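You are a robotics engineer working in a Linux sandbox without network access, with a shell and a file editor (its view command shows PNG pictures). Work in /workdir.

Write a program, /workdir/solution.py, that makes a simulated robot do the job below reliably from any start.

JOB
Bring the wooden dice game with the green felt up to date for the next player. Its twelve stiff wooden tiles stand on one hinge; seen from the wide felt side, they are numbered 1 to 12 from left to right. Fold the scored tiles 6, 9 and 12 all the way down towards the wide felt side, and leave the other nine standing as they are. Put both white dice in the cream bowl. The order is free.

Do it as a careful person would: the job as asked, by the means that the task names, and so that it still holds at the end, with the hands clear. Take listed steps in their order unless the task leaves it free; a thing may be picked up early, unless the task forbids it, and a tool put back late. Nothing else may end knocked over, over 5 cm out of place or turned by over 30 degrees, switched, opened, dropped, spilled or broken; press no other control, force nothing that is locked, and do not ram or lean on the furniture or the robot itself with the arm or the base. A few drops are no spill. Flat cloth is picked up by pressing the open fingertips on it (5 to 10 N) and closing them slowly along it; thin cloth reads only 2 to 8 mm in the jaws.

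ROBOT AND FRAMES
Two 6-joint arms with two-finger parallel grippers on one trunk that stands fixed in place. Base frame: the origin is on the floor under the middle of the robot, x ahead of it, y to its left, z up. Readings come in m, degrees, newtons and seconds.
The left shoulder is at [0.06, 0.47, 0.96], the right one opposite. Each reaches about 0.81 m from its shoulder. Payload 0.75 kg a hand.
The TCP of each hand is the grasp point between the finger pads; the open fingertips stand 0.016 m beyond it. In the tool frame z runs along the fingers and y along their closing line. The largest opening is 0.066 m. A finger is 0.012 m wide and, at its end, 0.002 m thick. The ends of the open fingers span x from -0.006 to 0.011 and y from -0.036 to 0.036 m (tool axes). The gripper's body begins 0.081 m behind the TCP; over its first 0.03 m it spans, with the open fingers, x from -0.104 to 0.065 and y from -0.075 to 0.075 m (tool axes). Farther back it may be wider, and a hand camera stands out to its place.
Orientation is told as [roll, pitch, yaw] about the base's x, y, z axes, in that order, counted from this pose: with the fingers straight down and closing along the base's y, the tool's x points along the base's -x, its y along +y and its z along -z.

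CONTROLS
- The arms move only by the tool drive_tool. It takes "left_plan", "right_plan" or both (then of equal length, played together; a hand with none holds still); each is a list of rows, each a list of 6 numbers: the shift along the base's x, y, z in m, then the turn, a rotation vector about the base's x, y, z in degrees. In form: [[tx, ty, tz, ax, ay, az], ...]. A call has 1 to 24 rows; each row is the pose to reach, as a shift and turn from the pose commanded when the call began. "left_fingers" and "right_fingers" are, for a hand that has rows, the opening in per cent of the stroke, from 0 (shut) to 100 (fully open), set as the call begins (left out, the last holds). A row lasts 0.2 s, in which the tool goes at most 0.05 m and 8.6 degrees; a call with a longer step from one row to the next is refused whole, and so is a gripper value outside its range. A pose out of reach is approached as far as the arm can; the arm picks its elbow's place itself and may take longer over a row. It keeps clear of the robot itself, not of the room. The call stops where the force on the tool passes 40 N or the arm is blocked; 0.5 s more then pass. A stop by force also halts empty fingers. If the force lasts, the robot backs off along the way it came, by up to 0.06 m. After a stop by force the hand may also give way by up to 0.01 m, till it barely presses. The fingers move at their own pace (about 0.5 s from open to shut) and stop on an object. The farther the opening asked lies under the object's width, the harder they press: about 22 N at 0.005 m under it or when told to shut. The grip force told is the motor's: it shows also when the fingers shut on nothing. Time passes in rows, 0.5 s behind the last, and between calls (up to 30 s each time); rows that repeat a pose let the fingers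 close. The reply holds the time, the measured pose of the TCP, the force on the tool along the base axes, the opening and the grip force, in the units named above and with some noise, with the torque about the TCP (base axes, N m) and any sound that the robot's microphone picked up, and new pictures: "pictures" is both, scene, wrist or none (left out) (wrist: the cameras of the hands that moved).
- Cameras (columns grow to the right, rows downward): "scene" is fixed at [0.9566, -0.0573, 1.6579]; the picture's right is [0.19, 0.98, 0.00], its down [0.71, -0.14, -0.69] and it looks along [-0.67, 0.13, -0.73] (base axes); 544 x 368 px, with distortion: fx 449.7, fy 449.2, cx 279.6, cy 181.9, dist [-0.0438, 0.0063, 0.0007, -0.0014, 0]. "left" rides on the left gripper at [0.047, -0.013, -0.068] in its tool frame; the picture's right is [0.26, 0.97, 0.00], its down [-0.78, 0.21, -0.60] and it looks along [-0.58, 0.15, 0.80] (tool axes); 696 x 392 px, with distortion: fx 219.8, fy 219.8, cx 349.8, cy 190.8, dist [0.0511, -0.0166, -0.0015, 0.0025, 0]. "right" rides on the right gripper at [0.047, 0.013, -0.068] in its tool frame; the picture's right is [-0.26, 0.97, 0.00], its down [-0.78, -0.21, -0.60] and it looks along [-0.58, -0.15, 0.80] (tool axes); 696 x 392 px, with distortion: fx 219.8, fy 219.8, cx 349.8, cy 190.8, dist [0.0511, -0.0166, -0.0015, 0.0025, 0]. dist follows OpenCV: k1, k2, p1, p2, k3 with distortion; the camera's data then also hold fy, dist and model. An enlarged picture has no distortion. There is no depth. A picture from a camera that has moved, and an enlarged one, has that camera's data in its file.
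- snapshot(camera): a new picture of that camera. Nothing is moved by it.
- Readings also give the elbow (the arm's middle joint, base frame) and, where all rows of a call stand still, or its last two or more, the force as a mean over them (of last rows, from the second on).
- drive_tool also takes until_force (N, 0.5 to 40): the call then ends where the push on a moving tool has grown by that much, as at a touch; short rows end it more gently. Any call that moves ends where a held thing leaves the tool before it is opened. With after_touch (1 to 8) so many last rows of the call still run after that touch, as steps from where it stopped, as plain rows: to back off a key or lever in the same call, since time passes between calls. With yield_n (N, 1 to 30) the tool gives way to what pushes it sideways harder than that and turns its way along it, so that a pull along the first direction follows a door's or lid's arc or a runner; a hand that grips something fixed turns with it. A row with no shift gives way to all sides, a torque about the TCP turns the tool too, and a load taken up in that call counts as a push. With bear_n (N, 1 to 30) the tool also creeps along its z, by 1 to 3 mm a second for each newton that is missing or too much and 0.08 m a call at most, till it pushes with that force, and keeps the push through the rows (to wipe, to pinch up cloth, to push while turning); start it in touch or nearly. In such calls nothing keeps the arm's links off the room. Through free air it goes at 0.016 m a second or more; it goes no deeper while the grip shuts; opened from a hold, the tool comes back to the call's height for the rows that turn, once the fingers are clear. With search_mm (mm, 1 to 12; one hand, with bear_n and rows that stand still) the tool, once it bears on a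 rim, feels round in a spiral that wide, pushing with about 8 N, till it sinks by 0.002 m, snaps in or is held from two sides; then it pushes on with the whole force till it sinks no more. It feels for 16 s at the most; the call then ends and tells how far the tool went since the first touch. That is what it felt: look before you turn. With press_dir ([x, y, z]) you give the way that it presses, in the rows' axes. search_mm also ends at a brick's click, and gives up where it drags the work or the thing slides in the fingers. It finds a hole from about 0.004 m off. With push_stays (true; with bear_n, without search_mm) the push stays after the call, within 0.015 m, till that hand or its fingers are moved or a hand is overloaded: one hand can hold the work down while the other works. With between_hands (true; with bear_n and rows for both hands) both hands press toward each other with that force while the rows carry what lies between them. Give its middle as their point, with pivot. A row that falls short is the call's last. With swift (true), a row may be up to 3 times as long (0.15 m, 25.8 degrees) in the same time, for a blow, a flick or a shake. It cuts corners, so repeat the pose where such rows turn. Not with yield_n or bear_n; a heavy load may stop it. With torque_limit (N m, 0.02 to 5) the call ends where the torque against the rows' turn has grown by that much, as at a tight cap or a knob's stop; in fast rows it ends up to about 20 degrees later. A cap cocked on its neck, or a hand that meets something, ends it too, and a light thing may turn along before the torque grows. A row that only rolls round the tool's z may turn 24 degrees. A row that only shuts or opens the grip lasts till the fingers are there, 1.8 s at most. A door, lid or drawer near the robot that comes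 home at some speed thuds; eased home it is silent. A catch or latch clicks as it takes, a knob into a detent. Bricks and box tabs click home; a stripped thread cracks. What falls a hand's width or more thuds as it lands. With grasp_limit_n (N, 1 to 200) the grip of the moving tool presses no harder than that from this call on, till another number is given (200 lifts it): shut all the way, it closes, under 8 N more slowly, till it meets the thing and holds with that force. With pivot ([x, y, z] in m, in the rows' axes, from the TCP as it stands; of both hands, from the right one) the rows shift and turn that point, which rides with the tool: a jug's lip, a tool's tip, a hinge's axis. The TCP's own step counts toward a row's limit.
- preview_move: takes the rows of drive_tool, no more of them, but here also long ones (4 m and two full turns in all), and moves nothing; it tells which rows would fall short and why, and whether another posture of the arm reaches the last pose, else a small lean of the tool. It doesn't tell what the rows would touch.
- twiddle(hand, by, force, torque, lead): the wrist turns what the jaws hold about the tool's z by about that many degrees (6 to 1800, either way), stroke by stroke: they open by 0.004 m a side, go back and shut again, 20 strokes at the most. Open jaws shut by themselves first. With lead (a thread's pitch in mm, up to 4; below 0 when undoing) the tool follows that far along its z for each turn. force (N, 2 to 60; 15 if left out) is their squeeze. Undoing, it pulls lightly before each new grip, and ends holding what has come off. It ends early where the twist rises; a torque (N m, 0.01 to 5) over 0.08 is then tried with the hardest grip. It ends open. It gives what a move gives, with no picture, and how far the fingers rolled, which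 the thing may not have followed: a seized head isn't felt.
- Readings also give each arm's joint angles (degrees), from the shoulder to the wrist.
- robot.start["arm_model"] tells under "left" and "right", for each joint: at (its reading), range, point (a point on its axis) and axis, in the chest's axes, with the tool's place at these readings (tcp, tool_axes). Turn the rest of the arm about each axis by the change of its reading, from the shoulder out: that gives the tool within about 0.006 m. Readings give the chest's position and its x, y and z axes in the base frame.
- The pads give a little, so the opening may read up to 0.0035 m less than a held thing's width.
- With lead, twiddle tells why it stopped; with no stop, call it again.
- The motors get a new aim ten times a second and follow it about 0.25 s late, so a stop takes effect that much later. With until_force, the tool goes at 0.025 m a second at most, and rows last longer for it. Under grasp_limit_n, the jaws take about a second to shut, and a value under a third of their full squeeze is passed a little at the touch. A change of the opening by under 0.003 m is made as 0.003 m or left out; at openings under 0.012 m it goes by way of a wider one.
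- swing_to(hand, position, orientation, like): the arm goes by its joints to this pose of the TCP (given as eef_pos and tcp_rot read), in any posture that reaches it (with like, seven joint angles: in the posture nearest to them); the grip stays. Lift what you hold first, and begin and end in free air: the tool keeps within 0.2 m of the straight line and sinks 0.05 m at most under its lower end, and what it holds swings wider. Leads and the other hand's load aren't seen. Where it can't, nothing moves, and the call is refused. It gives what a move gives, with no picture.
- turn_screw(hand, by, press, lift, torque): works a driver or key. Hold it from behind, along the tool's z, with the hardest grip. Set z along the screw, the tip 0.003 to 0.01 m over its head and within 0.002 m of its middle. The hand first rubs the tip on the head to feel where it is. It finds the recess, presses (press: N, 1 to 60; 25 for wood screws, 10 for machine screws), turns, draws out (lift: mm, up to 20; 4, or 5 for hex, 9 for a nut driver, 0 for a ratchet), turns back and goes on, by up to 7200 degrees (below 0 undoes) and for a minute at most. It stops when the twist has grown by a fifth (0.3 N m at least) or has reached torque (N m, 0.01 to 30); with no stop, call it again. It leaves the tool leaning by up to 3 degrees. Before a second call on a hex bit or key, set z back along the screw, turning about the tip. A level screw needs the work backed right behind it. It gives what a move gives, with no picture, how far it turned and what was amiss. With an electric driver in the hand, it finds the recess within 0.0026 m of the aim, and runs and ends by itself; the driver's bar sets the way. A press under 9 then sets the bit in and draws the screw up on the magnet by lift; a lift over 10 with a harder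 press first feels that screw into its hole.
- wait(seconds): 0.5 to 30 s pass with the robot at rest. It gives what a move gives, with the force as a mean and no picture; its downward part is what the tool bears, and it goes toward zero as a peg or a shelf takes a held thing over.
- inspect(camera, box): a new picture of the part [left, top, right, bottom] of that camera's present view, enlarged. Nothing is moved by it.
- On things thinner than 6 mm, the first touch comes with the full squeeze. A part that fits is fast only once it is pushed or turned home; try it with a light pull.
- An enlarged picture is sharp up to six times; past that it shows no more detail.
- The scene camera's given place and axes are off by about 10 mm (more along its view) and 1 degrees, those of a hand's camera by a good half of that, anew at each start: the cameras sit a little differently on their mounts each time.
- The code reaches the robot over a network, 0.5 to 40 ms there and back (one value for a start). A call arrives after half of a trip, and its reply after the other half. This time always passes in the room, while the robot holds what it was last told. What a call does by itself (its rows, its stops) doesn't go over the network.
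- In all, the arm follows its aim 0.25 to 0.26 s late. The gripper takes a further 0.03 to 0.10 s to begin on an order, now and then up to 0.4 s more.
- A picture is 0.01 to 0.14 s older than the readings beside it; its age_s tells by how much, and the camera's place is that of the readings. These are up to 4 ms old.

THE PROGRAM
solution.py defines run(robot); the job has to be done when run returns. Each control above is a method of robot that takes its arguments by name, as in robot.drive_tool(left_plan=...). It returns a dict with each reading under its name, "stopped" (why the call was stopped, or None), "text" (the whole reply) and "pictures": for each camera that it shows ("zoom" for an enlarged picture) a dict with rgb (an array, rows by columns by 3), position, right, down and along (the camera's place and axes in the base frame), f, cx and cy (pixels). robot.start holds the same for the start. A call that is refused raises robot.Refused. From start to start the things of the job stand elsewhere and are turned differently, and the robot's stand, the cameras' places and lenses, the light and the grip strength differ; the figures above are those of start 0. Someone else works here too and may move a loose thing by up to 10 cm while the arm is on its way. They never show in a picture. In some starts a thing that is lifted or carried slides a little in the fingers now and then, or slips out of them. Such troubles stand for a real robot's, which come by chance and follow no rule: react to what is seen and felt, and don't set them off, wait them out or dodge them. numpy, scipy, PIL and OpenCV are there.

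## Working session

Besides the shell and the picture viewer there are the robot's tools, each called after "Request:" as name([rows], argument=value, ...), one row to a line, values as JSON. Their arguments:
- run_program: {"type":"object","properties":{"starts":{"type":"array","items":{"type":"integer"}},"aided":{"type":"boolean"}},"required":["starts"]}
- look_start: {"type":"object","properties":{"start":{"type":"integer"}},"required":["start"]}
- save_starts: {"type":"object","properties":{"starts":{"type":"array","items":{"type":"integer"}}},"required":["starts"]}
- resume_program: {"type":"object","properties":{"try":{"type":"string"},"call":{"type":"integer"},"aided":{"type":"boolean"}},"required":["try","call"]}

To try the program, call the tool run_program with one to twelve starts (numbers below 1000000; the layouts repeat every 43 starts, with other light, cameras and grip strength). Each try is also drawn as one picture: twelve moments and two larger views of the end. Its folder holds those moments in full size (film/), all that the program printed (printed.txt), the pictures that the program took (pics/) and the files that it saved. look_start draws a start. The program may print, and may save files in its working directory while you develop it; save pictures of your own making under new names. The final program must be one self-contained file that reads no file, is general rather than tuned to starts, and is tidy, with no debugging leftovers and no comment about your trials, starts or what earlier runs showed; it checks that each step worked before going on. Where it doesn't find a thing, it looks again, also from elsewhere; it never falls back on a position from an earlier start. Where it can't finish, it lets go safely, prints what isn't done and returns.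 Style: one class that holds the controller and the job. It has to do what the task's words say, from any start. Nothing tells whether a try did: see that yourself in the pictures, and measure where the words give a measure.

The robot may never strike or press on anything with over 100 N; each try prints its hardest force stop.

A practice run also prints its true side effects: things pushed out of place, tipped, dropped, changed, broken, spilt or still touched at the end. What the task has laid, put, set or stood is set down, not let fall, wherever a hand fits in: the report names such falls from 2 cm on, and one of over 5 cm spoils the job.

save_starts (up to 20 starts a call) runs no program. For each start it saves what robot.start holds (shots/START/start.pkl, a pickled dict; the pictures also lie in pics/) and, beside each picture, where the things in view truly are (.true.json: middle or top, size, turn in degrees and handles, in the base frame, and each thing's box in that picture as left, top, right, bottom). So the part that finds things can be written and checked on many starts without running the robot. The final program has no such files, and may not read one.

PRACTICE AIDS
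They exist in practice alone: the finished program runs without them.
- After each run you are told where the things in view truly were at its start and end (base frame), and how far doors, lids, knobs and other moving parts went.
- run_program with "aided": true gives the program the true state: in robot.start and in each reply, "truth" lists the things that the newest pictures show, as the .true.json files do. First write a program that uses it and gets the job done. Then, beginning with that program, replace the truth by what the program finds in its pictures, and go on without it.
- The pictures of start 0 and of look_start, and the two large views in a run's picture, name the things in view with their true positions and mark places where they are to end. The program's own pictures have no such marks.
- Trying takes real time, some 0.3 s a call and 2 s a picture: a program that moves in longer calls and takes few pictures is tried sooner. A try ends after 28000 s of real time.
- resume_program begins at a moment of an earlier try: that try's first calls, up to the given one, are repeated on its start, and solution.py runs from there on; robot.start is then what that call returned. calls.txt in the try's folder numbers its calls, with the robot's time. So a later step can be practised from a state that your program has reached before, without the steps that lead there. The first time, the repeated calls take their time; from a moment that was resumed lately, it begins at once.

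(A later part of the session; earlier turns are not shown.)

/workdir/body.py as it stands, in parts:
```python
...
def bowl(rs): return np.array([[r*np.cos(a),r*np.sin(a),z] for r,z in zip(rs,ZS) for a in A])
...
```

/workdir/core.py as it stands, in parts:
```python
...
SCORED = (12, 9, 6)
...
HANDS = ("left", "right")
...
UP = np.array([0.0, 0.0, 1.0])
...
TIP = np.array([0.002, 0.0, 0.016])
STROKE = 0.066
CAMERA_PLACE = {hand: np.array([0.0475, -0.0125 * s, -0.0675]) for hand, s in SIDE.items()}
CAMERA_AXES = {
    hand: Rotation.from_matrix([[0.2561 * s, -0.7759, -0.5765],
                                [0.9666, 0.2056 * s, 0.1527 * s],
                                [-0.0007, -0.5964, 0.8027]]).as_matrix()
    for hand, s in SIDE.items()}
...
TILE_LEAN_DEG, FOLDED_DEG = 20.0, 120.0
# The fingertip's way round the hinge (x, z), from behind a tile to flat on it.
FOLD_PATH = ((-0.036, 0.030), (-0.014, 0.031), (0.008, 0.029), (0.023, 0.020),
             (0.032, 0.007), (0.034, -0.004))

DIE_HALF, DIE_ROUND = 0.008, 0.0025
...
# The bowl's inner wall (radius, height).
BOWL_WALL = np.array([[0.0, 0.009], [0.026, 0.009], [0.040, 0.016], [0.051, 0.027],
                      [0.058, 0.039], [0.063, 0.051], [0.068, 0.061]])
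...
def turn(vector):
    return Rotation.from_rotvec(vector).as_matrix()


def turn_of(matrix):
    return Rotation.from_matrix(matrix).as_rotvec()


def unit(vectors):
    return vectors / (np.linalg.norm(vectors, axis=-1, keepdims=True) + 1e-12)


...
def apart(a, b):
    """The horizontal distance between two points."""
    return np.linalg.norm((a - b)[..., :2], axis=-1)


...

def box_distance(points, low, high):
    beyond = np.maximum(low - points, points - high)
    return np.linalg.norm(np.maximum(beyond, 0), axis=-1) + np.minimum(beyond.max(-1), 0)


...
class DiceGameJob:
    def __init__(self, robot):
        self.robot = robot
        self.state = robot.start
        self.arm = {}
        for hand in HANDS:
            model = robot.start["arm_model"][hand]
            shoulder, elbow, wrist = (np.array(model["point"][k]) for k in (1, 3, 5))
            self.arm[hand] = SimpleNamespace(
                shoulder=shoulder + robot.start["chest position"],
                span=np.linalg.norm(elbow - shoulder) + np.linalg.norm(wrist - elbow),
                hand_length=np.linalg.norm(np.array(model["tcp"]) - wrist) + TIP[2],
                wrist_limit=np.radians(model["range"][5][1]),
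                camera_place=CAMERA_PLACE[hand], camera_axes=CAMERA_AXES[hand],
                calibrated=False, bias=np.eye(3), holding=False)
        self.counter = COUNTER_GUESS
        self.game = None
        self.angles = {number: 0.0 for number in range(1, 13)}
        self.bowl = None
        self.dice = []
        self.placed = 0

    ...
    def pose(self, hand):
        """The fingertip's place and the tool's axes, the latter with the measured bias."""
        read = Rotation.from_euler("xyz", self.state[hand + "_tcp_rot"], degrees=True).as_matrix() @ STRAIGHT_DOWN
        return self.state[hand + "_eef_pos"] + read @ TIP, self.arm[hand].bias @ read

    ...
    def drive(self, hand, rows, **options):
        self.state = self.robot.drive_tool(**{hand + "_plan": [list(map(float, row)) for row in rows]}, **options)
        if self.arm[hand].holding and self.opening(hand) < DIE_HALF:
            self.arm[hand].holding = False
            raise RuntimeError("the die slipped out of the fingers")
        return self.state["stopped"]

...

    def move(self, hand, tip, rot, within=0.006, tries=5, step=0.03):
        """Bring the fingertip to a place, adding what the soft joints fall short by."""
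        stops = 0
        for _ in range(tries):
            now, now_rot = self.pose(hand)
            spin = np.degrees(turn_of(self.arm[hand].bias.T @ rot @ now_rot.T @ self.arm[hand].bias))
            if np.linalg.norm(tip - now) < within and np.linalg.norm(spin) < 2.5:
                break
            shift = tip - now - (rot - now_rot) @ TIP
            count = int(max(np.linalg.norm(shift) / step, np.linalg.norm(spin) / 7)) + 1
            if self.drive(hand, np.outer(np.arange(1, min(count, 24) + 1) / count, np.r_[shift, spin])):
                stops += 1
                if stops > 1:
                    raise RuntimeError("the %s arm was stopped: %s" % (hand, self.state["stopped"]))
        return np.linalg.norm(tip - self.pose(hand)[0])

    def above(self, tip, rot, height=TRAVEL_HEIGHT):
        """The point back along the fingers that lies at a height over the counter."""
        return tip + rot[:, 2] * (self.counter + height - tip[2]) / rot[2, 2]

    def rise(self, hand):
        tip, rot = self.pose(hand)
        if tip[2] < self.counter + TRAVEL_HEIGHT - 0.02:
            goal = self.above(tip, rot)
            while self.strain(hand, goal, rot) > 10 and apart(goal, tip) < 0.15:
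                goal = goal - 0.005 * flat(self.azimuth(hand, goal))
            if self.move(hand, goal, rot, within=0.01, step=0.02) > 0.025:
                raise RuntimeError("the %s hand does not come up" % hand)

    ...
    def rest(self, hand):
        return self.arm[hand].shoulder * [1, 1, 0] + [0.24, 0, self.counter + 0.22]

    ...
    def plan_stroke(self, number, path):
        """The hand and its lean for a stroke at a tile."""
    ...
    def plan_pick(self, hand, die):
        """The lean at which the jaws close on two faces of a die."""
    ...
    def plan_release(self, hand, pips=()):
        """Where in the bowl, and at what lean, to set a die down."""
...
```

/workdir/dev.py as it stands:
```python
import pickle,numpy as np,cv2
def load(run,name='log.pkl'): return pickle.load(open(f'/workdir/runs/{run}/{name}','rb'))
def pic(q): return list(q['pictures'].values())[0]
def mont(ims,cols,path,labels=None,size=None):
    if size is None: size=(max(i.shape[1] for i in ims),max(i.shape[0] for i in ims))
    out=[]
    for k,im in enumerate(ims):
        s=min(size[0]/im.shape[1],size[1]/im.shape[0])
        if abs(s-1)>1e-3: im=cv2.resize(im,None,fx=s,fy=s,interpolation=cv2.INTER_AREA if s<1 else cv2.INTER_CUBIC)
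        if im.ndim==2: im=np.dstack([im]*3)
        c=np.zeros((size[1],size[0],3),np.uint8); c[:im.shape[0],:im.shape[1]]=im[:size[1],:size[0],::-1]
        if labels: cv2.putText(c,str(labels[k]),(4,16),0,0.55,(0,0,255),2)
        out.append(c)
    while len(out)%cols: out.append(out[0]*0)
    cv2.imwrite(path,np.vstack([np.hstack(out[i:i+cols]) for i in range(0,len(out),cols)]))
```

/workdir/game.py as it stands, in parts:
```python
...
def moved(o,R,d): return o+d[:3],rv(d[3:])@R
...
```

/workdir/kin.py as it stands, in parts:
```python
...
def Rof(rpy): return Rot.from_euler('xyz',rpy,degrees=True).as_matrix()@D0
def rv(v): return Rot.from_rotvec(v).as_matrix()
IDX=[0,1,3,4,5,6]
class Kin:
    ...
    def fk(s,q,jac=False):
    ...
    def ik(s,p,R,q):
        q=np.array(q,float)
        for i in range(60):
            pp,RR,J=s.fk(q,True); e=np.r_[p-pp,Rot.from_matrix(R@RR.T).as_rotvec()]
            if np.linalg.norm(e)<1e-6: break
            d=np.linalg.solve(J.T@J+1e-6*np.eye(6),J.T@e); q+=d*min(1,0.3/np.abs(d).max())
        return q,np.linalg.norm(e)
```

View /workdir/v1.png

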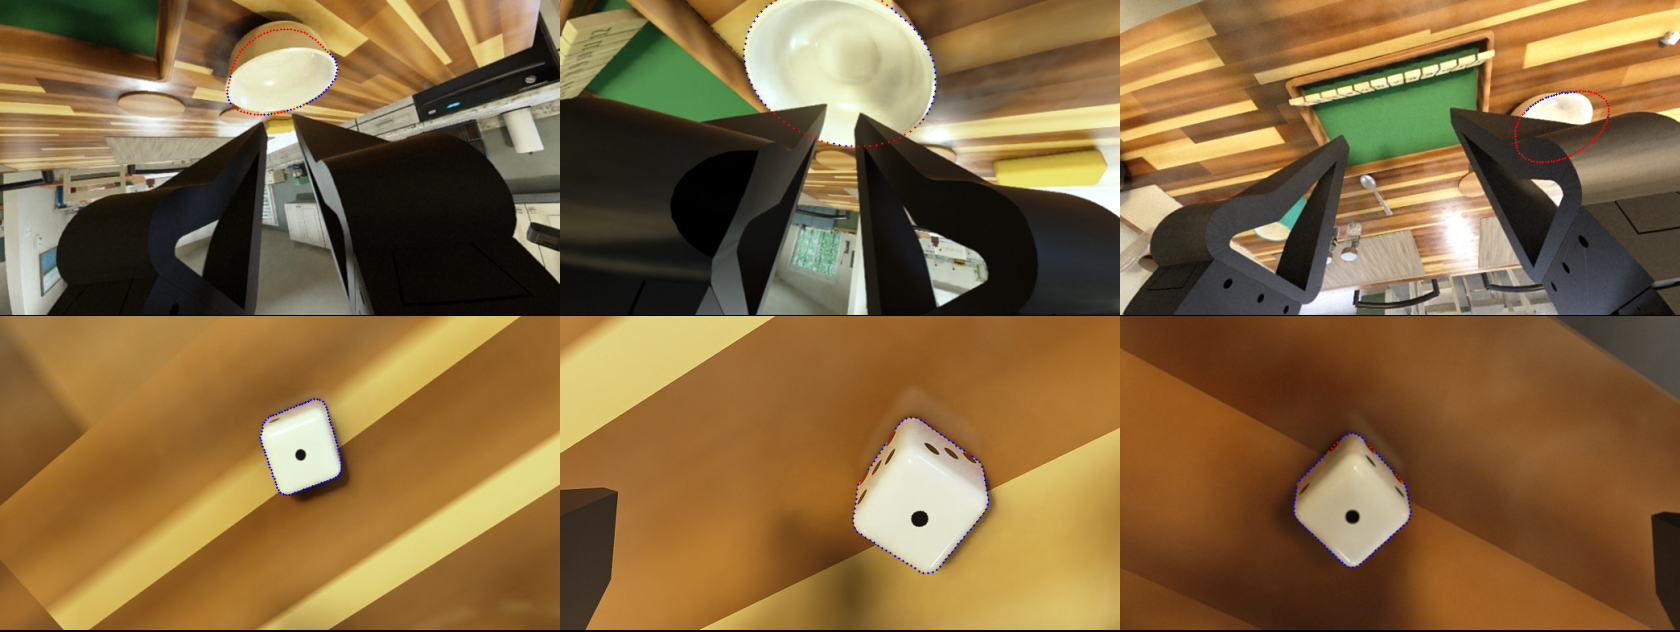

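```bash
cd /workdir && cat > slack.py <<'E'
import sys,pickle,numpy as np
from kin import *
np.set_printoptions(precision=2,suppress=True,linewidth=200)
def table(run,h):
    st,log=pickle.load(open(f'runs/{run}/log.pkl','rb'))
    K=Kin(st,h); qm=np.radians(st[h+'_joint angles'])[IDX]
    p=np.array(st[h+'_eef_pos']); R=Rof(st[h+'_tcp_rot']); D=[]
    for i,(n,k,r) in enumerate(log):
        if n!='drive_tool' or h+'_plan' not in k: continue
        row=np.array(k[h+'_plan'][-1]); p=p+row[:3]; R=rv(np.radians(row[3:]))@R
        q2=np.radians(r[h+'_joint angles'])[IDX]
        if r['stopped']: p=np.array(r[h+'_eef_pos']); R=Rof(r[h+'_tcp_rot'])
        qa,_=K.ik(np.array(r[h+'_eef_pos']),Rof(r[h+'_tcp_rot']),q2)
        qc,e=K.ik(p,R,q2)
        tau=K.fk(qa,True)[2].T@np.r_[r[h+'_contact_force'],r[h+'_torque']]
        D.append(np.r_[i+1,np.degrees(q2-qm),np.degrees(qa-qc),np.degrees(q2),tau]); qm=q2
    return np.array(D)
if __name__=='__main__':
    D=table(sys.argv[1],sys.argv[2])
    for d in D: print(int(d[0]),' | '.join('%6.1f %5.2f %5.1f'%(d[1+j],d[7+j],d[19+j]) for j in (0,1,2,4)),' q',np.round(d[14:16]))
E
python3 slack.py 006_start0 right; python3 slack.py 006_start0 left
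```

```text
2  -18.2 -0.12  -0.2 |   16.5 -1.00   2.7 |  -15.7  1.39   6.2 |   -9.0 -0.06   4.7  q [17. 53.]
5   14.8 -0.37   0.1 |   15.4 -0.90   3.7 |   -9.4  1.93   7.3 |   -6.2 -0.71   6.0  q [32. 43.]
6    0.1 -0.27   0.1 |    0.2 -0.67   3.0 |   -0.2  1.58   5.8 |   -0.2 -0.79   4.5  q [32. 43.]
8    1.7 -0.43  -0.1 |   -4.0  1.56  -1.2 |   16.7  0.91  -6.7 |  -10.9 -0.79  -5.4  q [29. 60.]
9    0.1 -0.41  -0.2 |   -1.7  1.58   4.0 |    0.5  1.48   2.2 |    0.2 -0.95  -0.3  q [27. 60.]
10    0.1 -0.36  -0.2 |   -0.3  1.49   3.8 |   -0.2  1.68   2.0 |    0.1 -0.83  -0.3  q [26. 60.]
12    0.1 -0.31  -0.3 |   -0.4  1.73  -1.4 |    4.5  0.18  -6.9 |   -4.7  0.13  -5.2  q [26. 65.]
13    0.0 -0.28   0.0 |   -0.1  1.56  -1.7 |    1.4  0.60  -7.2 |   -1.3 -0.48  -5.2  q [26. 66.]
14   -1.6  0.01   0.2 |    0.8 -1.50   2.7 |   -4.5  2.76   6.9 |    2.1 -1.47   4.6  q [27. 62.]
15   -0.4 -0.08  -0.2 |    2.0 -2.51  -2.2 |   -2.6  2.38   3.8 |    1.3 -1.28   4.7  q [29. 59.]
16   -0.1 -0.30  -0.4 |    0.4 -3.19  -9.3 |   -0.5  1.34  -3.7 |    0.2 -0.70   1.6  q [29. 58.]
17   -1.9 -0.68  -2.4 |    3.7 -4.35  -9.2 |   -6.1  1.17  -1.6 |    0.9 -1.98   3.1  q [33. 52.]
18   -0.1 -1.13  -2.9 |    0.0 -5.48 -18.7 |    0.0  0.70 -13.1 |    0.1 -2.91  -3.0  q [33. 52.]
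19    0.1  0.00  -0.3 |    0.4  0.00  -2.6 |    0.2  0.00  -5.7 |   -0.3  0.00  -4.1  q [33. 53.]
20   -0.8  0.00   0.2 |    1.9 -1.62   4.0 |   -2.0  1.02   7.5 |    1.3 -0.32   5.4  q [35. 50.]
21   -0.1  0.01  -0.0 |    1.8 -1.63   4.0 |   -1.1  1.17   7.8 |    0.4 -0.47   5.7  q [37. 49.]
22   -0.6  0.02   0.4 |    1.7 -1.64   3.5 |   -0.7  1.21   7.4 |   -0.6 -0.02   5.9  q [39. 49.]
23   -0.1  0.05   0.3 |    0.4 -1.58  -3.7 |    0.6  0.25  -3.4 |   -2.2  0.17  -1.3  q [39. 49.]
24   -0.1  0.02   0.2 |   -0.4 -1.87  -7.3 |    1.1  0.35  -7.5 |   -1.0 -0.63  -3.7  q [39. 50.]
25    0.0 -0.05  -0.2 |    0.0 -2.13  -6.6 |    0.0  0.37  -7.2 |    0.1 -1.31  -3.9  q [39. 50.]
26    0.0 -0.12  -0.1 |    3.7 -2.72   3.8 |  -19.0  3.16   6.9 |   18.2 -1.47   6.4  q [42. 31.]
27    0.0 -0.17  -0.5 |    4.4 -0.71   3.1 |  -10.4 -0.88   4.8 |    4.2  0.90   5.0  q [47. 21.]
28    4.3 -0.16  -0.5 |  -13.0  1.95  -3.1 |   22.7 -2.14  -7.8 |   -8.0  1.34  -6.5  q [34. 44.]
29   -0.1 -0.19  -0.2 |   -2.6  2.07  -1.3 |    0.9 -2.45  -5.5 |   -0.4  1.25  -5.3  q [31. 45.]
31   -6.8 -0.15   0.1 |   -6.1  1.72  -1.4 |    9.5 -2.15  -6.4 |    5.1  0.51  -5.5  q [25. 54.]
33    1.0 -0.48  -0.3 |   -4.1  1.07  -1.2 |   13.8 -1.52  -6.5 |   -8.5  1.04  -4.6  q [21. 68.]
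34    0.3 -0.52  -0.3 |   -0.1  0.59  -1.0 |    0.2 -1.16  -4.9 |   -0.7  1.14  -3.4  q [21. 68.]
36    0.3 -0.20  -0.7 |    0.0 -0.25  -2.2 |    3.8 -1.45  -4.6 |   -4.8  1.06  -2.4  q [21. 72.]
37    0.0  0.12  -0.2 |    0.0 -1.02  -2.2 |    0.5 -1.26  -3.3 |   -0.1  0.91  -1.7  q [21. 72.]
38   -0.4  0.01   0.8 |    0.5 -1.30   0.6 |    0.3 -0.82   3.5 |    0.2  0.95   2.3  q [21. 73.]
39    0.0 -0.12  -0.4 |    0.1 -1.42   1.2 |    0.0 -0.42   4.4 |    0.0  0.97   3.2  q [22. 73.]
40    0.0 -0.22  -0.7 |    0.2 -1.37   1.9 |   -0.3 -0.28   6.1 |    0.0  0.92   4.0  q [22. 72.]
41   -1.5 -0.09   0.4 |    3.4 -1.60   1.6 |   -5.4  0.46   6.2 |    1.4  0.06   4.2  q [25. 67.]
42   -1.9 -0.23   0.4 |    4.2 -1.75   3.2 |   -6.7  1.05   7.0 |    2.7 -0.51   4.4  q [29. 60.]
43   -0.8 -0.19   0.3 |    2.8 -2.05   2.8 |   -3.6  1.31   7.1 |    0.8 -0.45   4.9  q [32. 57.]
44   -0.6 -0.12   0.2 |    2.3 -2.11   2.8 |   -1.1  1.30   6.9 |   -0.6  0.03   5.3  q [34. 56.]
45   -0.2 -0.10   0.0 |    0.8 -1.77  -3.6 |    0.1  0.05  -3.1 |   -2.1  0.27  -0.8  q [35. 56.]
46    0.0 -0.12   0.1 |    0.0 -1.38  -6.8 |    0.6 -0.78  -8.6 |   -0.4  0.27  -4.3  q [35. 56.]
47   -0.1 -0.21  -0.3 |   -0.6 -1.50  -8.1 |    0.9 -0.72 -11.0 |   -0.6 -0.32  -5.8  q [35. 57.]
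48    0.0 -0.36   0.1 |    1.9 -1.27   3.8 |  -16.0  0.13   7.1 |   16.3 -0.03   5.5  q [36. 41.]
49    0.0 -0.33  -0.5 |    3.2 -0.71   3.4 |  -10.4 -0.96   6.5 |    7.2  0.50   5.9  q [40. 31.]
50    3.9 -0.40  -0.0 |  -11.4  1.94  -1.4 |   21.2 -2.42  -6.6 |   -9.2  1.29  -5.4  q [28. 52.]
51    0.2 -0.26  -0.3 |   -3.0  1.77  -1.8 |    1.8 -2.24  -6.6 |   -0.7  1.35  -5.1  q [25. 54.]
53   -8.1 -0.19   0.4 |  -11.5  1.40  -1.0 |   16.9 -2.23  -6.0 |   -6.2  1.35  -4.1  q [14. 71.]
55    0.5 -0.78   0.0 |   -3.1  0.55  -0.3 |   11.9 -1.73  -5.5 |   -8.5  1.44  -3.7  q [11. 83.]
56    0.7 -0.70  -0.5 |   -0.1 -0.23  -0.8 |    0.4 -1.16  -5.0 |   -0.5  1.16  -3.1  q [11. 83.]
57    0.0 -0.58   0.3 |    0.0 -0.99   0.9 |    0.0 -0.61   1.6 |    0.0  0.91   0.7  q [11. 83.]
58    0.0 -0.46  -0.4 |    0.1 -1.67   1.7 |   -0.4 -0.48   5.7 |    0.4  1.03   3.1  q [11. 83.]
59    0.0 -0.37   0.3 |    0.5 -1.86   0.6 |   -0.1 -0.33   3.5 |   -0.2  0.88   2.6  q [11. 82.]
61    0.0 -0.28   0.3 |    0.8 -1.87  -2.6 |    3.2 -1.11  -2.3 |   -4.3  1.27  -0.1  q [12. 86.]
62   -0.1 -0.19   0.2 |    0.0 -1.78  -2.6 |    1.0 -1.10  -2.6 |   -0.7  1.04  -0.3  q [12. 87.]
63   -1.6 -0.21   0.5 |    3.5 -1.69   1.9 |   -4.2  0.00   6.0 |    1.6  0.64   3.3  q [16. 82.]
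64   -0.1 -0.25   0.3 |    0.2 -1.38   1.5 |   -1.4 -0.32   5.7 |    0.6  0.82   3.2  q [16. 81.]
65   -1.1 -0.05   0.1 |    3.4 -1.55   2.1 |   -4.9 -0.15   6.0 |    1.2  0.72   3.5  q [19. 76.]
66   -1.2 -0.08   0.3 |    3.1 -1.56   2.1 |   -2.6  0.20   6.2 |    0.0  0.74   4.2  q [22. 74.]
67   -0.7 -0.27   0.3 |    1.9 -1.74   1.0 |   -1.2  0.09   4.7 |   -1.1  1.01   3.5  q [24. 72.]
68    0.0 -0.33  -0.2 |    0.7 -1.86  -2.9 |    0.7 -0.41  -2.5 |   -2.4  0.72  -0.3  q [25. 73.]
69    0.0 -0.43  -0.4 |    0.0 -1.94  -5.9 |    0.5 -0.48  -6.5 |   -0.1  0.23  -2.0  q [25. 74.]
70    0.2 -0.31  -0.6 |    0.2 -0.55   2.8 |  -12.5 -1.02   5.7 |   14.6  1.12   3.3  q [25. 61.]
71    0.0 -0.29  -0.4 |    0.7 -0.63   2.9 |   -6.7 -1.56   6.8 |    5.5  1.16   4.6  q [26. 54.]
72    3.0 -0.59  -0.6 |   -9.0  1.77  -0.8 |   14.9 -3.21  -5.9 |   -5.3  2.14  -4.2  q [17. 69.]
73    0.4 -0.48  -0.5 |   -3.0  1.29  -0.7 |    2.6 -2.28  -5.9 |   -1.5  1.54  -4.1  q [14. 72.]
75  -31.0 -0.50   0.1 |  -32.2  1.87   1.1 |   16.3 -3.98  -0.1 |   14.9  2.19  -1.2  q [-18.  88.]
77   58.9  0.04  -0.3 |   35.6 -0.37   3.2 |  -36.3 -1.80   6.6 |   -6.5  1.33   4.4  q [17. 52.]
78   -1.0  0.04   0.1 |    2.1 -0.56   3.3 |   -3.1 -1.45   7.0 |    1.2  0.77   4.9  q [19. 49.]
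80  -57.4 -1.01   0.4 |  -36.7  1.33   0.2 |   40.2 -3.82  -3.3 |    4.6  2.03  -2.5  q [-18.  89.]
81   56.0  0.37  -0.1 |   35.4 -0.99   2.2 |  -36.2  1.92   5.4 |    0.4 -0.81   3.5  q [16. 53.]
87  -15.2  0.06   0.1 |    8.4 -0.88  -0.5 |    2.8  1.42   1.0 |  -11.3 -0.54   1.5  q [25. 56.]
92    1.3 -0.25   0.1 |   -4.4  1.86  -0.7 |   10.3  0.19  -5.3 |   -3.1 -0.03  -3.8  q [20. 66.]
93    0.1 -0.40  -0.8 |   -3.1  1.20  -0.9 |    1.8  1.26  -5.3 |   -0.9 -0.65  -3.6  q [17. 68.]
96    0.1 -0.40   0.3 |   -0.1  1.14   0.1 |    0.1  1.35  -3.5 |   -0.1 -0.67  -2.9  q [17. 68.]
97    0.2 -0.12  -0.2 |   -0.1  1.26  -1.0 |   13.9  0.08  -4.5 |  -14.6  0.16  -2.6  q [17. 82.]
98    0.0  0.16   0.1 |    0.0  0.74  -0.7 |    0.5  0.28  -4.0 |   -0.8 -0.15  -2.4  q [17. 82.]
99    0.0  0.38   0.6 |    0.0  0.17   0.8 |    0.0  0.60   2.3 |    0.2 -0.32   1.1  q [17. 82.]
100   -0.4  0.20   0.7 |    0.0 -0.43   0.1 |    0.0  0.95   2.2 |    0.0 -0.49   1.5  q [17. 82.]
101    0.0  0.02   0.3 |    0.3 -0.72   1.5 |    0.0  1.19   4.5 |    0.1 -0.52   2.4  q [18. 82.]
104    0.7 -0.26  -0.3 |    1.3 -0.59  -2.2 |    2.3  0.48  -2.0 |   -3.6 -0.04  -0.1  q [19. 85.]
105    0.4 -0.08  -0.7 |    0.0 -0.49  -2.3 |    0.7  0.49  -2.1 |   -0.6 -0.16  -0.2  q [19. 86.]
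108    0.0  0.04  -0.2 |    0.6 -0.57  -2.3 |    1.3  0.59  -2.2 |   -2.1 -0.29  -0.2  q [19. 87.]
109    0.1  0.17  -0.3 |    0.0 -0.59  -2.5 |    0.1  0.81  -2.0 |   -0.1 -0.52  -0.2  q [19. 87.]
110    0.1  0.23   0.3 |   -0.6  1.32   2.7 |  -17.6  1.00   2.4 |   20.2 -0.51   0.2  q [19. 69.]
111   -0.1  0.13   0.6 |   -1.4  1.72   2.8 |   -0.5  0.85   1.0 |    0.5 -0.15  -0.9  q [17. 69.]
112   -0.7  0.17  -0.7 |   19.0 -0.44   3.4 |  -29.8  1.81   6.7 |  -14.9 -0.42   5.9  q [36. 39.]
113   -0.2  0.42   0.2 |    1.9 -0.72   3.8 |   -1.7  2.33   6.9 |    0.4 -1.31   5.8  q [38. 37.]
116   -0.8  0.31   0.3 |    2.9 -1.33  -3.6 |    1.6  2.58  -2.8 |   -3.8 -1.02  -1.0  q [41. 39.]
117    0.0  0.18   0.1 |    1.0 -1.08   4.0 |   -0.1  2.91   7.2 |   -0.3 -0.97   6.0  q [42. 39.]
118    0.0  0.06   0.1 |    0.0 -0.71   4.2 |   -0.8  2.40   7.2 |    0.0 -0.93   5.9  q [42. 38.]
120    0.1  0.09  -0.4 |    7.7 -1.03   2.5 |   -2.4  3.01   5.0 |   -5.1 -1.27   4.7  q [50. 36.]
121    0.0  0.11  -0.8 |    0.7 -0.39   1.6 |   -1.2  1.91   3.3 |    0.4 -0.93   3.0  q [51. 34.]
122    0.1  0.16  -0.5 |   -9.4  2.46   3.9 |    2.2  1.21   1.6 |    9.3 -0.78  -0.5  q [41. 37.]
123    0.0  0.24  -0.5 |   -2.5  2.50  -3.1 |   -1.1  0.09  -7.0 |    1.0 -0.00  -6.5  q [39. 36.]
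124    0.0  0.25  -0.4 |    0.0  2.41   0.4 |    0.1  0.16  -2.5 |    0.0  0.02  -3.4  q [39. 36.]
127  -43.1  0.87   0.5 |  -56.9  0.85   2.0 |   50.4  0.23   1.7 |   30.1 -0.07  -0.8  q [-18.  86.]
128    0.4  0.25  -0.5 |   -1.0  0.80   0.2 |    4.3 -0.64  -3.6 |   -2.0  0.84  -1.9  q [-19.  90.]
130   44.8 -0.12  -0.6 |   39.2 -0.10   3.0 |  -40.3  0.75   6.2 |  -15.7 -0.28   4.3  q [20. 50.]
134    7.8  0.13   0.0 |    7.3 -0.32  -2.4 |    2.9  0.43  -1.8 |   -4.1 -0.11  -0.2  q [27. 53.]
139    2.9  0.02  -0.6 |    1.0 -0.80   2.7 |   -0.5  2.08   6.3 |    3.7 -1.16   4.5  q [28. 52.]
142    0.0  0.08  -0.2 |    0.2 -0.58  -0.9 |   -0.3  1.72   0.0 |    0.4 -0.69   0.7  q [29. 52.]
143   -0.2  0.32   0.1 |    2.0 -0.26  -2.3 |    9.4  0.11  -1.9 |  -11.8  0.23  -0.3  q [30. 62.]
144   -0.3  0.25   0.6 |    0.0 -0.16  -2.9 |    1.4  0.38  -2.8 |   -1.1 -0.11  -0.8  q [30. 63.]
147    0.0  0.32   0.7 |    0.8 -0.35  -3.2 |    2.4  0.33  -2.7 |   -3.1  0.15  -0.6  q [31. 65.]
150   -0.1  0.38   0.1 |    0.8 -0.31  -3.4 |    1.3  0.27  -2.7 |   -2.2  0.14  -0.4  q [32. 67.]
151   -0.1  0.35   0.3 |    0.0 -0.34  -2.6 |    0.4  0.71  -1.3 |   -0.4 -0.24   0.3  q [32. 67.]
152    0.7 -0.07  -1.0 |   -0.7  1.57   3.6 |  -16.5  1.60   2.2 |   19.4 -0.78  -0.0  q [31. 50.]
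153    0.5 -0.03  -0.2 |   -1.7  1.62   3.9 |   -0.9  1.85   2.2 |    0.6 -0.87  -0.2  q [30. 50.]
154  -12.1  0.30   0.1 |    5.4 -1.33   3.3 |   -9.9  3.26   6.7 |  -15.4 -1.10   5.8  q [35. 40.]
155    0.0  0.14   0.1 |    2.9 -1.03  -0.5 |   -2.3  2.27   1.8 |    0.5 -0.81   2.5  q [38. 37.]
158   -1.8  0.01   0.2 |   -1.6  2.26  -2.5 |    7.0  0.14  -7.2 |   -2.8  0.23  -6.2  q [36. 44.]
159    0.0 -0.22   0.5 |   -2.6  2.44  -1.1 |    0.8 -0.17  -5.1 |   -0.6  0.27  -4.8  q [34. 45.]
160    0.3 -0.13  -0.3 |    0.2 -0.14  -3.7 |    3.1  0.01  -2.9 |   -5.4  0.43  -0.9  q [34. 48.]
161    0.0 -0.00   0.5 |    2.9 -0.28   2.3 |   -0.3  0.96   6.2 |   -0.1 -0.03   5.0  q [37. 48.]
162    0.0  0.08   0.8 |    0.2 -0.31  -2.1 |   -0.3  1.60  -1.7 |   -0.3 -0.81  -0.5  q [37. 48.]
164   -0.2  0.02  -0.5 |    5.7 -0.97   2.0 |   -1.0  2.62   5.2 |   -4.1 -0.75   4.5  q [43. 47.]
165    0.0 -0.02   0.4 |    0.9 -0.86   3.6 |   -1.4  2.50   7.0 |    0.0 -0.86   5.5  q [44. 45.]
166    0.0 -0.04   0.9 |    0.1 -0.75   0.7 |   -0.1  2.31   3.6 |   -0.1 -0.80   3.4  q [44. 45.]
167    0.0  0.02   0.4 |   -7.9  1.56   3.6 |    0.5  2.18   1.3 |    9.5 -0.98  -0.7  q [36. 46.]
168    0.0  0.10   0.2 |   -2.0  1.77   4.0 |   -0.2  2.09   2.5 |    0.1 -1.10   0.3  q [34. 46.]
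169    0.0  0.08   0.0 |   -0.2  1.61   1.4 |   -0.1  2.07  -2.0 |    0.0 -1.16  -2.9  q [34. 45.]
172  -38.1  0.98   0.2 |  -53.2  0.93   1.8 |   41.2  0.16   1.8 |   33.5  0.17  -0.6  q [-20.  87.]
173   -1.7  0.45   0.2 |   -1.2  0.94  -0.1 |    5.0 -0.68  -3.9 |   -3.2  0.41  -1.9  q [-21.  92.]
```

```bash
cd /workdir && ls runs/006_start0 | head -20; ls runs/003_start0 runs/004_start1 | head -30; cat > play.py <<'E'
"""fit a backlash model on logs: local, incremental"""
import sys,pickle,numpy as np
from kin import *
np.set_printoptions(precision=2,suppress=True,linewidth=200)
def rev(run,h,half=np.radians([.25,1.3,.6,.3,.3,.3])):
    st,log=pickle.load(open(f'runs/{run}/log.pkl','rb'))
    K=Kin(st,h); q=np.radians(st[h+'_joint angles'])[IDX]; lead=np.zeros(6); edge=np.zeros(6); acc=np.zeros(6); out=[]
    for i,(n,k,r) in enumerate(log):
        if n!='drive_tool' or h+'_plan' not in k: continue
        rows=np.array(k[h+'_plan']); p,R=K.fk(q+lead); qc=q+lead; Q=[qc]
        for row in rows: Q.append(K.ik(p+row[:3],rv(np.radians(row[3:]))@R,Q[-1])[0])
        Q=np.array(Q); q2=np.radians(r[h+'_joint angles'])[IDX]; moved=q2-q; dq=np.diff(Q,axis=0)
        mono=(np.abs(dq).sum(0)-np.abs(dq.sum(0)))<np.radians(.3)
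        acc+=Q[-1]-Q[0]-moved
        obs=Q[-1]-q2
        for j in range(6):
            if r['stopped']: edge[j]=0; lead[j]=0; continue
            if abs(moved[j])>np.radians(.45) and mono[j]:
                s=np.sign(moved[j])
                if edge[j]: out.append((j,s==-edge[j],s*np.degrees(acc[j]),np.hypot(*(K.fk(q2)[0]-K.pt[1])[:2]),np.degrees(abs(moved[j])),np.degrees(abs(dq[-1,j])),s,i+1))
                edge[j]=s; acc[j]=0; lead[j]=s*half[j]
            else:
                lead[j]=np.clip(obs[j],-half[j],half[j])
                if not mono[j] and abs(moved[j])>np.radians(.45): edge[j]=0
        q=q2
    return np.array(out)
if __name__=='__main__':
  for run in sys.argv[1:]:
    for h in ('left','right'):
        o=rev(run,h)
        if not len(o): continue
        print(run,h)
        for j in range(6):
            a=o[(o[:,0]==j)&(o[:,1]==1)]; b=o[(o[:,0]==j)&(o[:,1]==0)]
            print(' ',j,'rev',np.round(a[:,2],1) if len(a) else '', 'same sd %.2f'%(b[:,2].std() if len(b) else 0))
            if j==1: print('     reach',a[:,3]); print('     dir',a[:,6])
E
python3 play.py 006_start0
```

```text
calls.txt
film
film.png
log.pkl
pics
printed.txt
solution.py
trace.txt
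runs/003_start0:
calls.txt
film
film.png
log.pkl
pics
printed.txt
solution.py

runs/004_start1:
calls.txt
film
film.png
log.pkl
pics
printed.txt
solution.py
006_start0 left
  0 rev [-0.6  0.3  1.   0.2] same sd 0.73
  1 rev [2.6 2.4 2.6 2.1 4.  1.3 3.  2.6 3.5 3.3 3.2] same sd 0.43
     reach [0.45 0.44 0.45 0.6  0.61 0.5  0.52 0.6  0.6  0.61 0.6 ]
     dir [-1.  1. -1.  1. -1.  1. -1.  1. -1.  1. -1.]
  2 rev [-0.7 -1.2 -0.   1.7  0.9 -0.6  2.7  3.6] same sd 0.68
  3 rev [-0.9 -0.4  0.2 -1.3 -0.   0.2] same sd 0.00
  4 rev [-0.  -0.4 -1.5  0.9  0.8  0.2  0.2 -0.   1.8 -0.5] same sd 0.57
  5 rev [-0.3  0.2  0.1  0.1  0.4  0.1] same sd 0.38
006_start0 right
  0 rev [ 0.2  0.5  0.1 -0.1  0.3  0.4  0.2  0.1  0.6  0.4  0.3  0.4  0.1 -0. ] same sd 0.39
  1 rev [2.  3.3 3.3 2.2 0.2 1.  3.1 2.4 2.7 2.3 2.1] same sd 0.66
     reach [0.52 0.52 0.53 0.46 0.52 0.51 0.48 0.41 0.43 0.45 0.25]
     dir [-1.  1. -1.  1. -1.  1. -1.  1. -1.  1. -1.]
  2 rev [ 1.9  0.9  2.3  2.4  1.8  2.   3.3  2.2  1.1  0.5 -0.1  2.1] same sd 0.94
  3 rev [-0.2] same sd 0.00
  4 rev [ 0.9  0.4  0.6  1.1  0.5  0.7  1.1  0.6  0.7  1.1  0.4  0.4 -0.3  1.1 -0.6] same sd 0.63
  5 rev [0.6 0.3 0.3 0.1 0.3 0.5 0.1 0.1 0.5 0.7 0.  0.7 0.4 0. ] same sd 0.28
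```

```bash
cd /workdir && ls runs/006_start0/pics | tr '\n' ' ' | cut -c1-600; python3 - <<'E'
import glob,cv2
from dev import *
fs=sorted(glob.glob('runs/006_start0/pics/*.png'))
print(len(fs))
idx=[3,4,5,6,8,12,29,30,31,33,34,53]
off=len(fs)-53
mont([cv2.imread(fs[i-1+off])[...,::-1] for i in idx],3,'v1.png',idx,(560,316))
E
```

```text
000_left.json 000_left.png 000_right.json 000_right.png 000_scene.json 000_scene.png 001_scene.json 001_scene.png 003_right.json 003_right.png 004_right.json 004_right.png 008_right.json 008_right.png 012_right.json 012_right.png 035_right.json 035_right.png 037_right.json 037_right.png 040_right.json 040_right.png 060_right.json 060_right.png 062_right.json 062_right.png 069_right.json 069_right.png 086_right.json 086_right.png 088_scene.json 088_scene.png 091_right.json 091_right.png 095_left.json 095_left.png 096_left.json 096_left.png 097_scene.json 097_scene.png 098_zoom.json 098_zoom.png
56
```

View /workdir/v1.png

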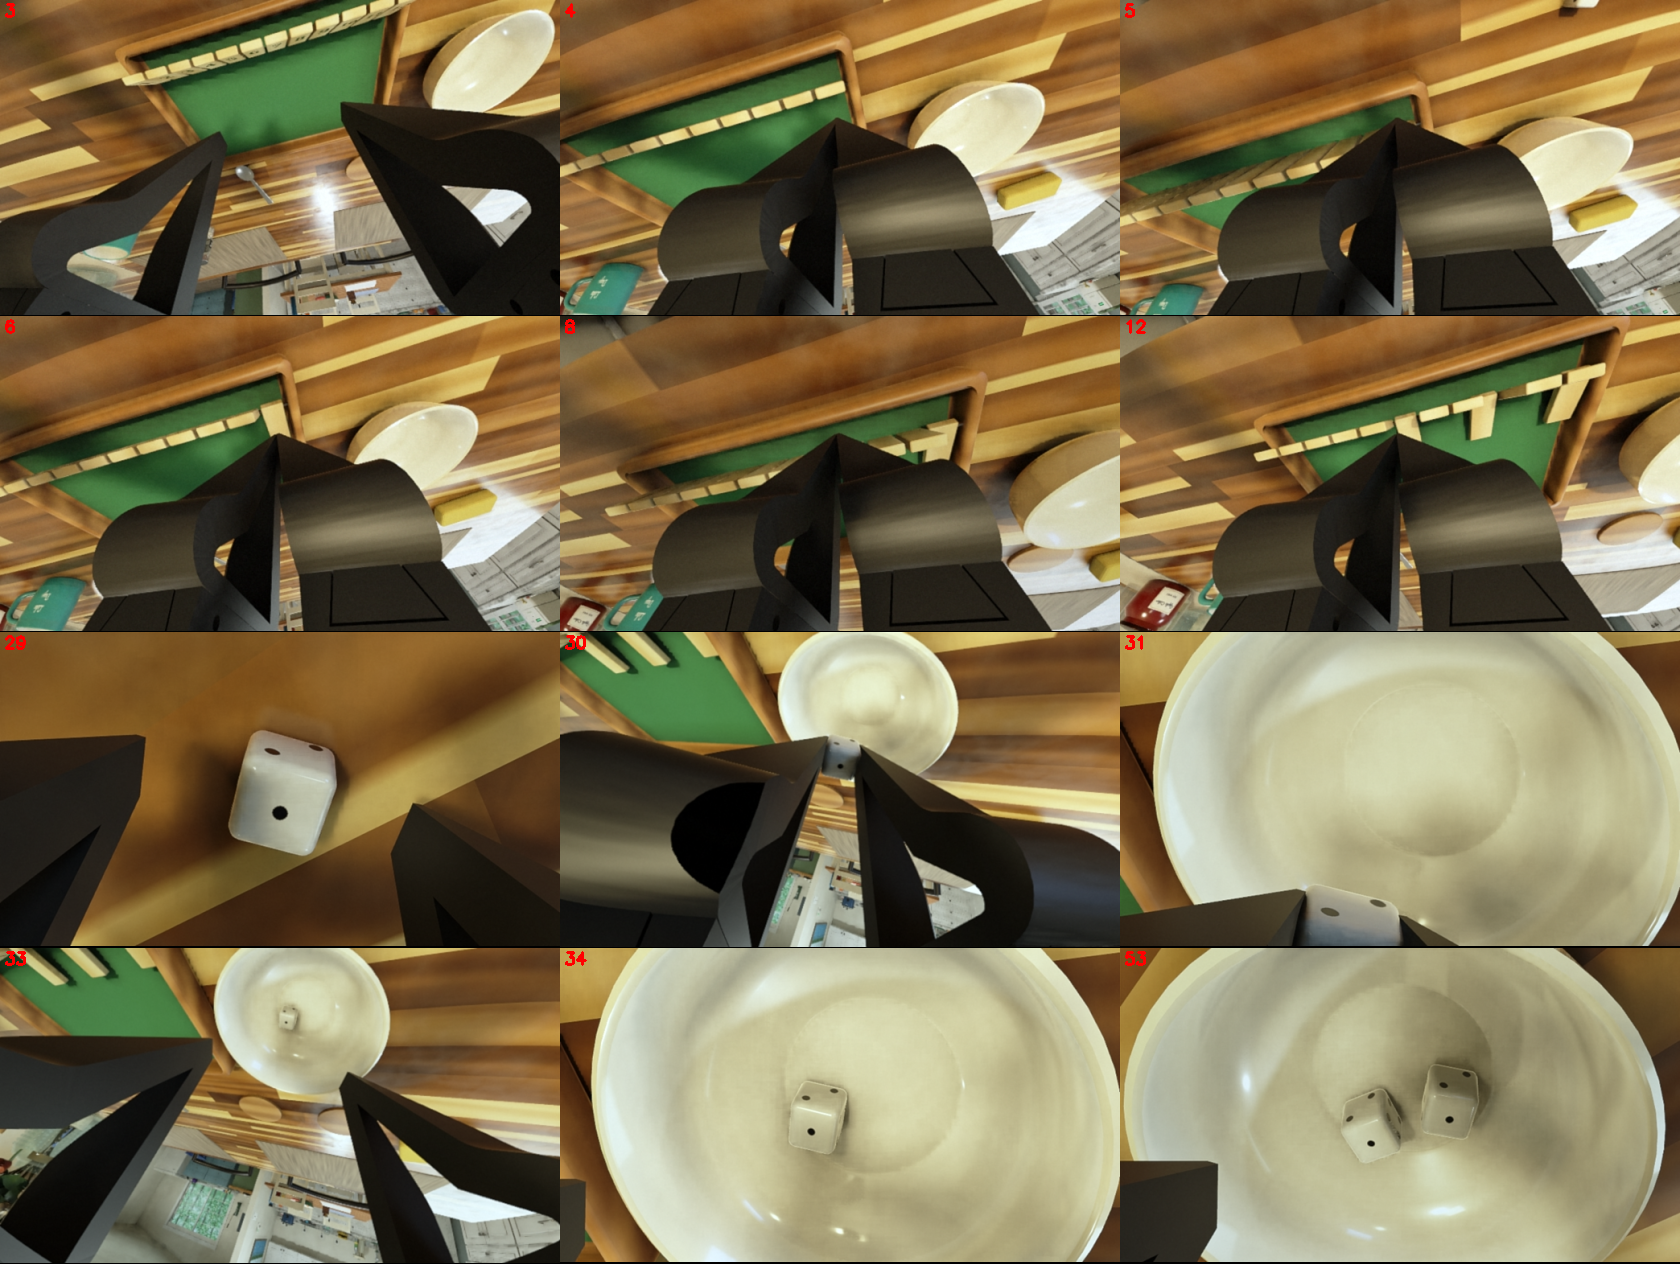

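```bash
cd /workdir && cp core.py core_v1.py && python3 - <<'E'
s=open('core.py').read()
def rep(a,b,n=1):
    global s
    assert s.count(a)==n,(s.count(a),a)
    s=s.replace(a,b)
def between(a,b,new):
    global s
    i=s.index(a); j=s.index(b,i); s=s[:i]+new+s[j:]

rep('''STROKE = 0.066
''','''STROKE = 0.066
# How far a joint's command must reverse before the joint follows; the
# shoulder's share grows with the arm's reach.
JOINT_PLAY = np.radians([0.3, 0.3, 0.0, 1.2, 0.2, 0.6, 0.2])
PLAY_PER_METRE = np.radians([0.0, 4.5, 0.0, 0.0, 0.0, 0.0, 0.0])
''')
rep('''# The fingertip's way round the hinge (x, z), from behind a tile to flat on it.
FOLD_PATH = ((-0.036, 0.030), (-0.014, 0.031), (0.008, 0.029), (0.023, 0.020),
             (0.032, 0.007), (0.034, -0.004))
''','''# The fingertip's ways round the hinge (x, z): from behind a tile to flat on it,
# and from before a leaning tile to where it stands.
FOLD_PATH = ((-0.044, 0.032), (-0.032, 0.030), (-0.014, 0.030), (0.008, 0.029), (0.023, 0.020),
             (0.032, 0.007), (0.034, -0.004))
RAISE_PATH = ((0.056, 0.006), (0.036, 0.016), (0.018, 0.027), (0.001, 0.030))
HOVER = (-0.025, 0.095)
''')
rep("[[0.0, 0.009], [0.026, 0.009], [0.040, 0.016]","[[0.0, 0.007], [0.026, 0.007], [0.040, 0.016]")
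rep('''def box_distance(''','''def kinematics(model, angles):
    """The TCP, the tool's axes and their Jacobian at given joint angles."""
    rot, shift, axes, points = np.eye(3), np.zeros(3), [], []
    for axis, point, angle in zip(unit(np.array(model["axis"])), model["point"], angles - np.radians(model["at"])):
        axes.append(rot @ axis)
        points.append(rot @ point + shift)
        rot = rot @ turn(angle * axis)
        shift = points[-1] - rot @ point
    tcp = rot @ model["tcp"] + shift
    return tcp, rot @ np.transpose(model["tool_axes"]), np.hstack([np.cross(axes, tcp - points), axes]).T


def joint_angles(model, tcp, rot, angles):
    """The joint angles, near the given ones, that bring the tool to a pose."""
    for _ in range(5):
        place, axes, jacobian = kinematics(model, angles)
        miss = np.r_[tcp - place, turn_of(rot @ axes.T)]
        angles = angles + np.linalg.solve(jacobian.T @ jacobian + 1e-4 * np.eye(len(angles)), jacobian.T @ miss)
    return angles


def box_distance(''')
rep('''            self.arm[hand] = SimpleNamespace(
                shoulder=''','''            self.arm[hand] = SimpleNamespace(
                model=model, lead=np.zeros(len(JOINT_PLAY)), shoulder=''')
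between('    def move(self, hand, tip','    def above(','''    def steer(self, hand, shift, spin, count):
        """Go a straight way in so many rows, with the command leading each joint by its play."""
        arm = self.arm[hand]
        before = angles = np.radians(self.state[hand + "_joint angles"])
        tcp, rot, _ = kinematics(arm.model, before)
        commanded, commanded_rot, _ = kinematics(arm.model, before + arm.lead)
        play = (JOINT_PLAY + PLAY_PER_METRE * apart(self.pose(hand)[0] + shift, arm.shoulder)) / 2
        lead, rows = arm.lead, []
        for share in np.arange(1, min(count, 24) + 1) / count:
            step = joint_angles(arm.model, tcp + share * shift, turn(share * spin) @ rot, angles) - angles
            angles = angles + step
            lead = np.clip(lead + np.clip(6 * step, -play, play), -play, play)
            place, axes, _ = kinematics(arm.model, angles + lead)
            rows.append(np.r_[place - commanded, np.degrees(turn_of(axes @ commanded_rot.T))])
        stopped = self.drive(hand, rows)
        after = np.radians(self.state[hand + "_joint angles"])
        followed = (after - before) * np.sign(step) > 0.005
        arm.lead = np.where(followed, np.sign(step) * play, np.clip(angles + lead - after, -play, play)) * (not stopped)
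        return stopped

    def move(self, hand, tip, rot, within=0.006, tries=6, step=0.02):
        """Bring the fingertip to a place, adding what the soft joints fall short by; gives the miss."""
        bias, stops = self.arm[hand].bias, 0
        for _ in range(tries):
            now, now_rot = self.pose(hand)
            spin = turn_of(bias.T @ rot @ now_rot.T @ bias)
            if np.linalg.norm(tip - now) < within and np.linalg.norm(spin) < 0.045:
                break
            shift = tip - now - (rot - now_rot) @ TIP
            count = int(max(np.linalg.norm(shift) / step, np.linalg.norm(spin) / 0.08, 1)) + 1
            if self.steer(hand, shift, spin, count):
                stops += 1
                if stops > 1:
                    raise RuntimeError("the %s arm was stopped: %s" % (hand, self.state["stopped"]))
        return np.linalg.norm(tip - self.pose(hand)[0])

''')
rep("if self.move(hand, goal, rot, within=0.01, step=0.02) > 0.025:","if self.move(hand, goal, rot, within=0.01) > 0.025:")
rep('''        return self.arm[hand].shoulder * [1, 1, 0] + [0.24, 0, self.counter + 0.22]''',
'''        return self.arm[hand].shoulder * [1, 1, 0] + [0.24, 0, self.robot.start[hand + "_eef_pos"][2] - TIP[2]]''')
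open('core.py','w').write(s)
E
cat > plans.py <<'E'
"""offline: planner costs on true layouts"""
import pickle,json,glob,numpy as np,sys
from core import *
class R: pass
def truth(s):
    T={}
    for f in glob.glob(f'shots/{s}/**/*.true.json',recursive=True):
        d=json.load(open(f))
        for t in (d if isinstance(d,list) else d['things']): T[(t['name'],tuple(t.get('middle') or t.get('top')))]=t
    return list(T.values())
def job(s):
    r=R(); r.start=pickle.load(open(f'shots/{s}/start.pkl','rb')); j=DiceGameJob(r)
    for t in truth(s):
        m=np.array(t.get('middle') or t.get('top'))
        if t['name']=='dice game': j.game=SimpleNamespace(origin=np.r_[m[:2],.92],rot=np.eye(3))
        if t['name']=='bowl': j.bowl=np.r_[m[:2],.92]
        if t['name']=='dice': j.dice.append(SimpleNamespace(origin=m,rot=turn(np.radians(t['turn'])*UP)))
    return j
if __name__=='__main__':
  tl=lambda p:np.degrees(np.arccos(-p.rot[2,2]))
  for s in range(30):
    j=job(s); o='%2d g%s b%s'%(s,np.round(j.game.origin[:2],2),np.round(j.bowl[:2],2))
    for n in SCORED: p=j.plan_stroke(n,FOLD_PATH); o+=' %s%.0f/%.0f'%(p.hand[0],p.cost,tl(p)); j.angles[n]=120
    o+=' |rel'
    for h in HANDS: p=j.plan_release(h); o+=' %s%.0f/%.0f/%.0f'%(h[0],min(p.cost,99),tl(p),p.gap*1000)
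    for d in j.dice:
        o+=' |%s'%np.round(d.origin[:2],2)
        for h in HANDS: p=j.plan_pick(h,d); o+=' %s%.0f/%.0f'%(h[0],min(p.cost,99),p.gap*1000)
    print(o)
E
f=$(ls shots/0/*/*.true.json shots/0/*.true.json 2>/dev/null | head -1); echo $f; head -c 600 $f
```

```text
shots/0/pics/000_left.true.json
{"time_s": 0.0, "things": [{"name": "number twelve tile", "centre": [0.439, -0.09, 0.967], "handles": [[0.432, -0.09, 0.986]], "moves": "turns", "axis": [0.0, 1.0, 0.0], "pivot": [0.446, -0.09, 0.948], "now": -0.0, "shut_open": [0.0, 120.0]}, {"name": "number nine tile", "centre": [0.439, -0.168, 0.967], "handles": [[0.432, -0.168, 0.986]], "moves": "turns", "axis": [0.0, 1.0, 0.0], "pivot": [0.446, -0.168, 0.948], "now": -0.0, "shut_open": [0.0, 120.0]}, {"name": "number six tile", "centre": [0.439, -0.246, 0.967], "handles": [[0.432, -0.246, 0.986]], "moves": "turns", "axis": [0.0, 1.0, 0.0]
```

```bash
cd /workdir && python3 -c "
import json;d=json.load(open('shots/0/pics/000_scene.true.json'));print([t for t in d['things'] if t['name']=='dice'][0])"; sed -i "s/t.get('middle') or t.get('top')/t['centre']/g" plans.py
```

```text
{'name': 'dice', 'centre': [0.392, 0.062, 0.928], 'size': [0.016, 0.016, 0.016], 'yaw': -105.0, 'tilt': 0, 'foot_top_z': [0.92, 0.936], 'box': [286, 220, 295, 231]}
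```

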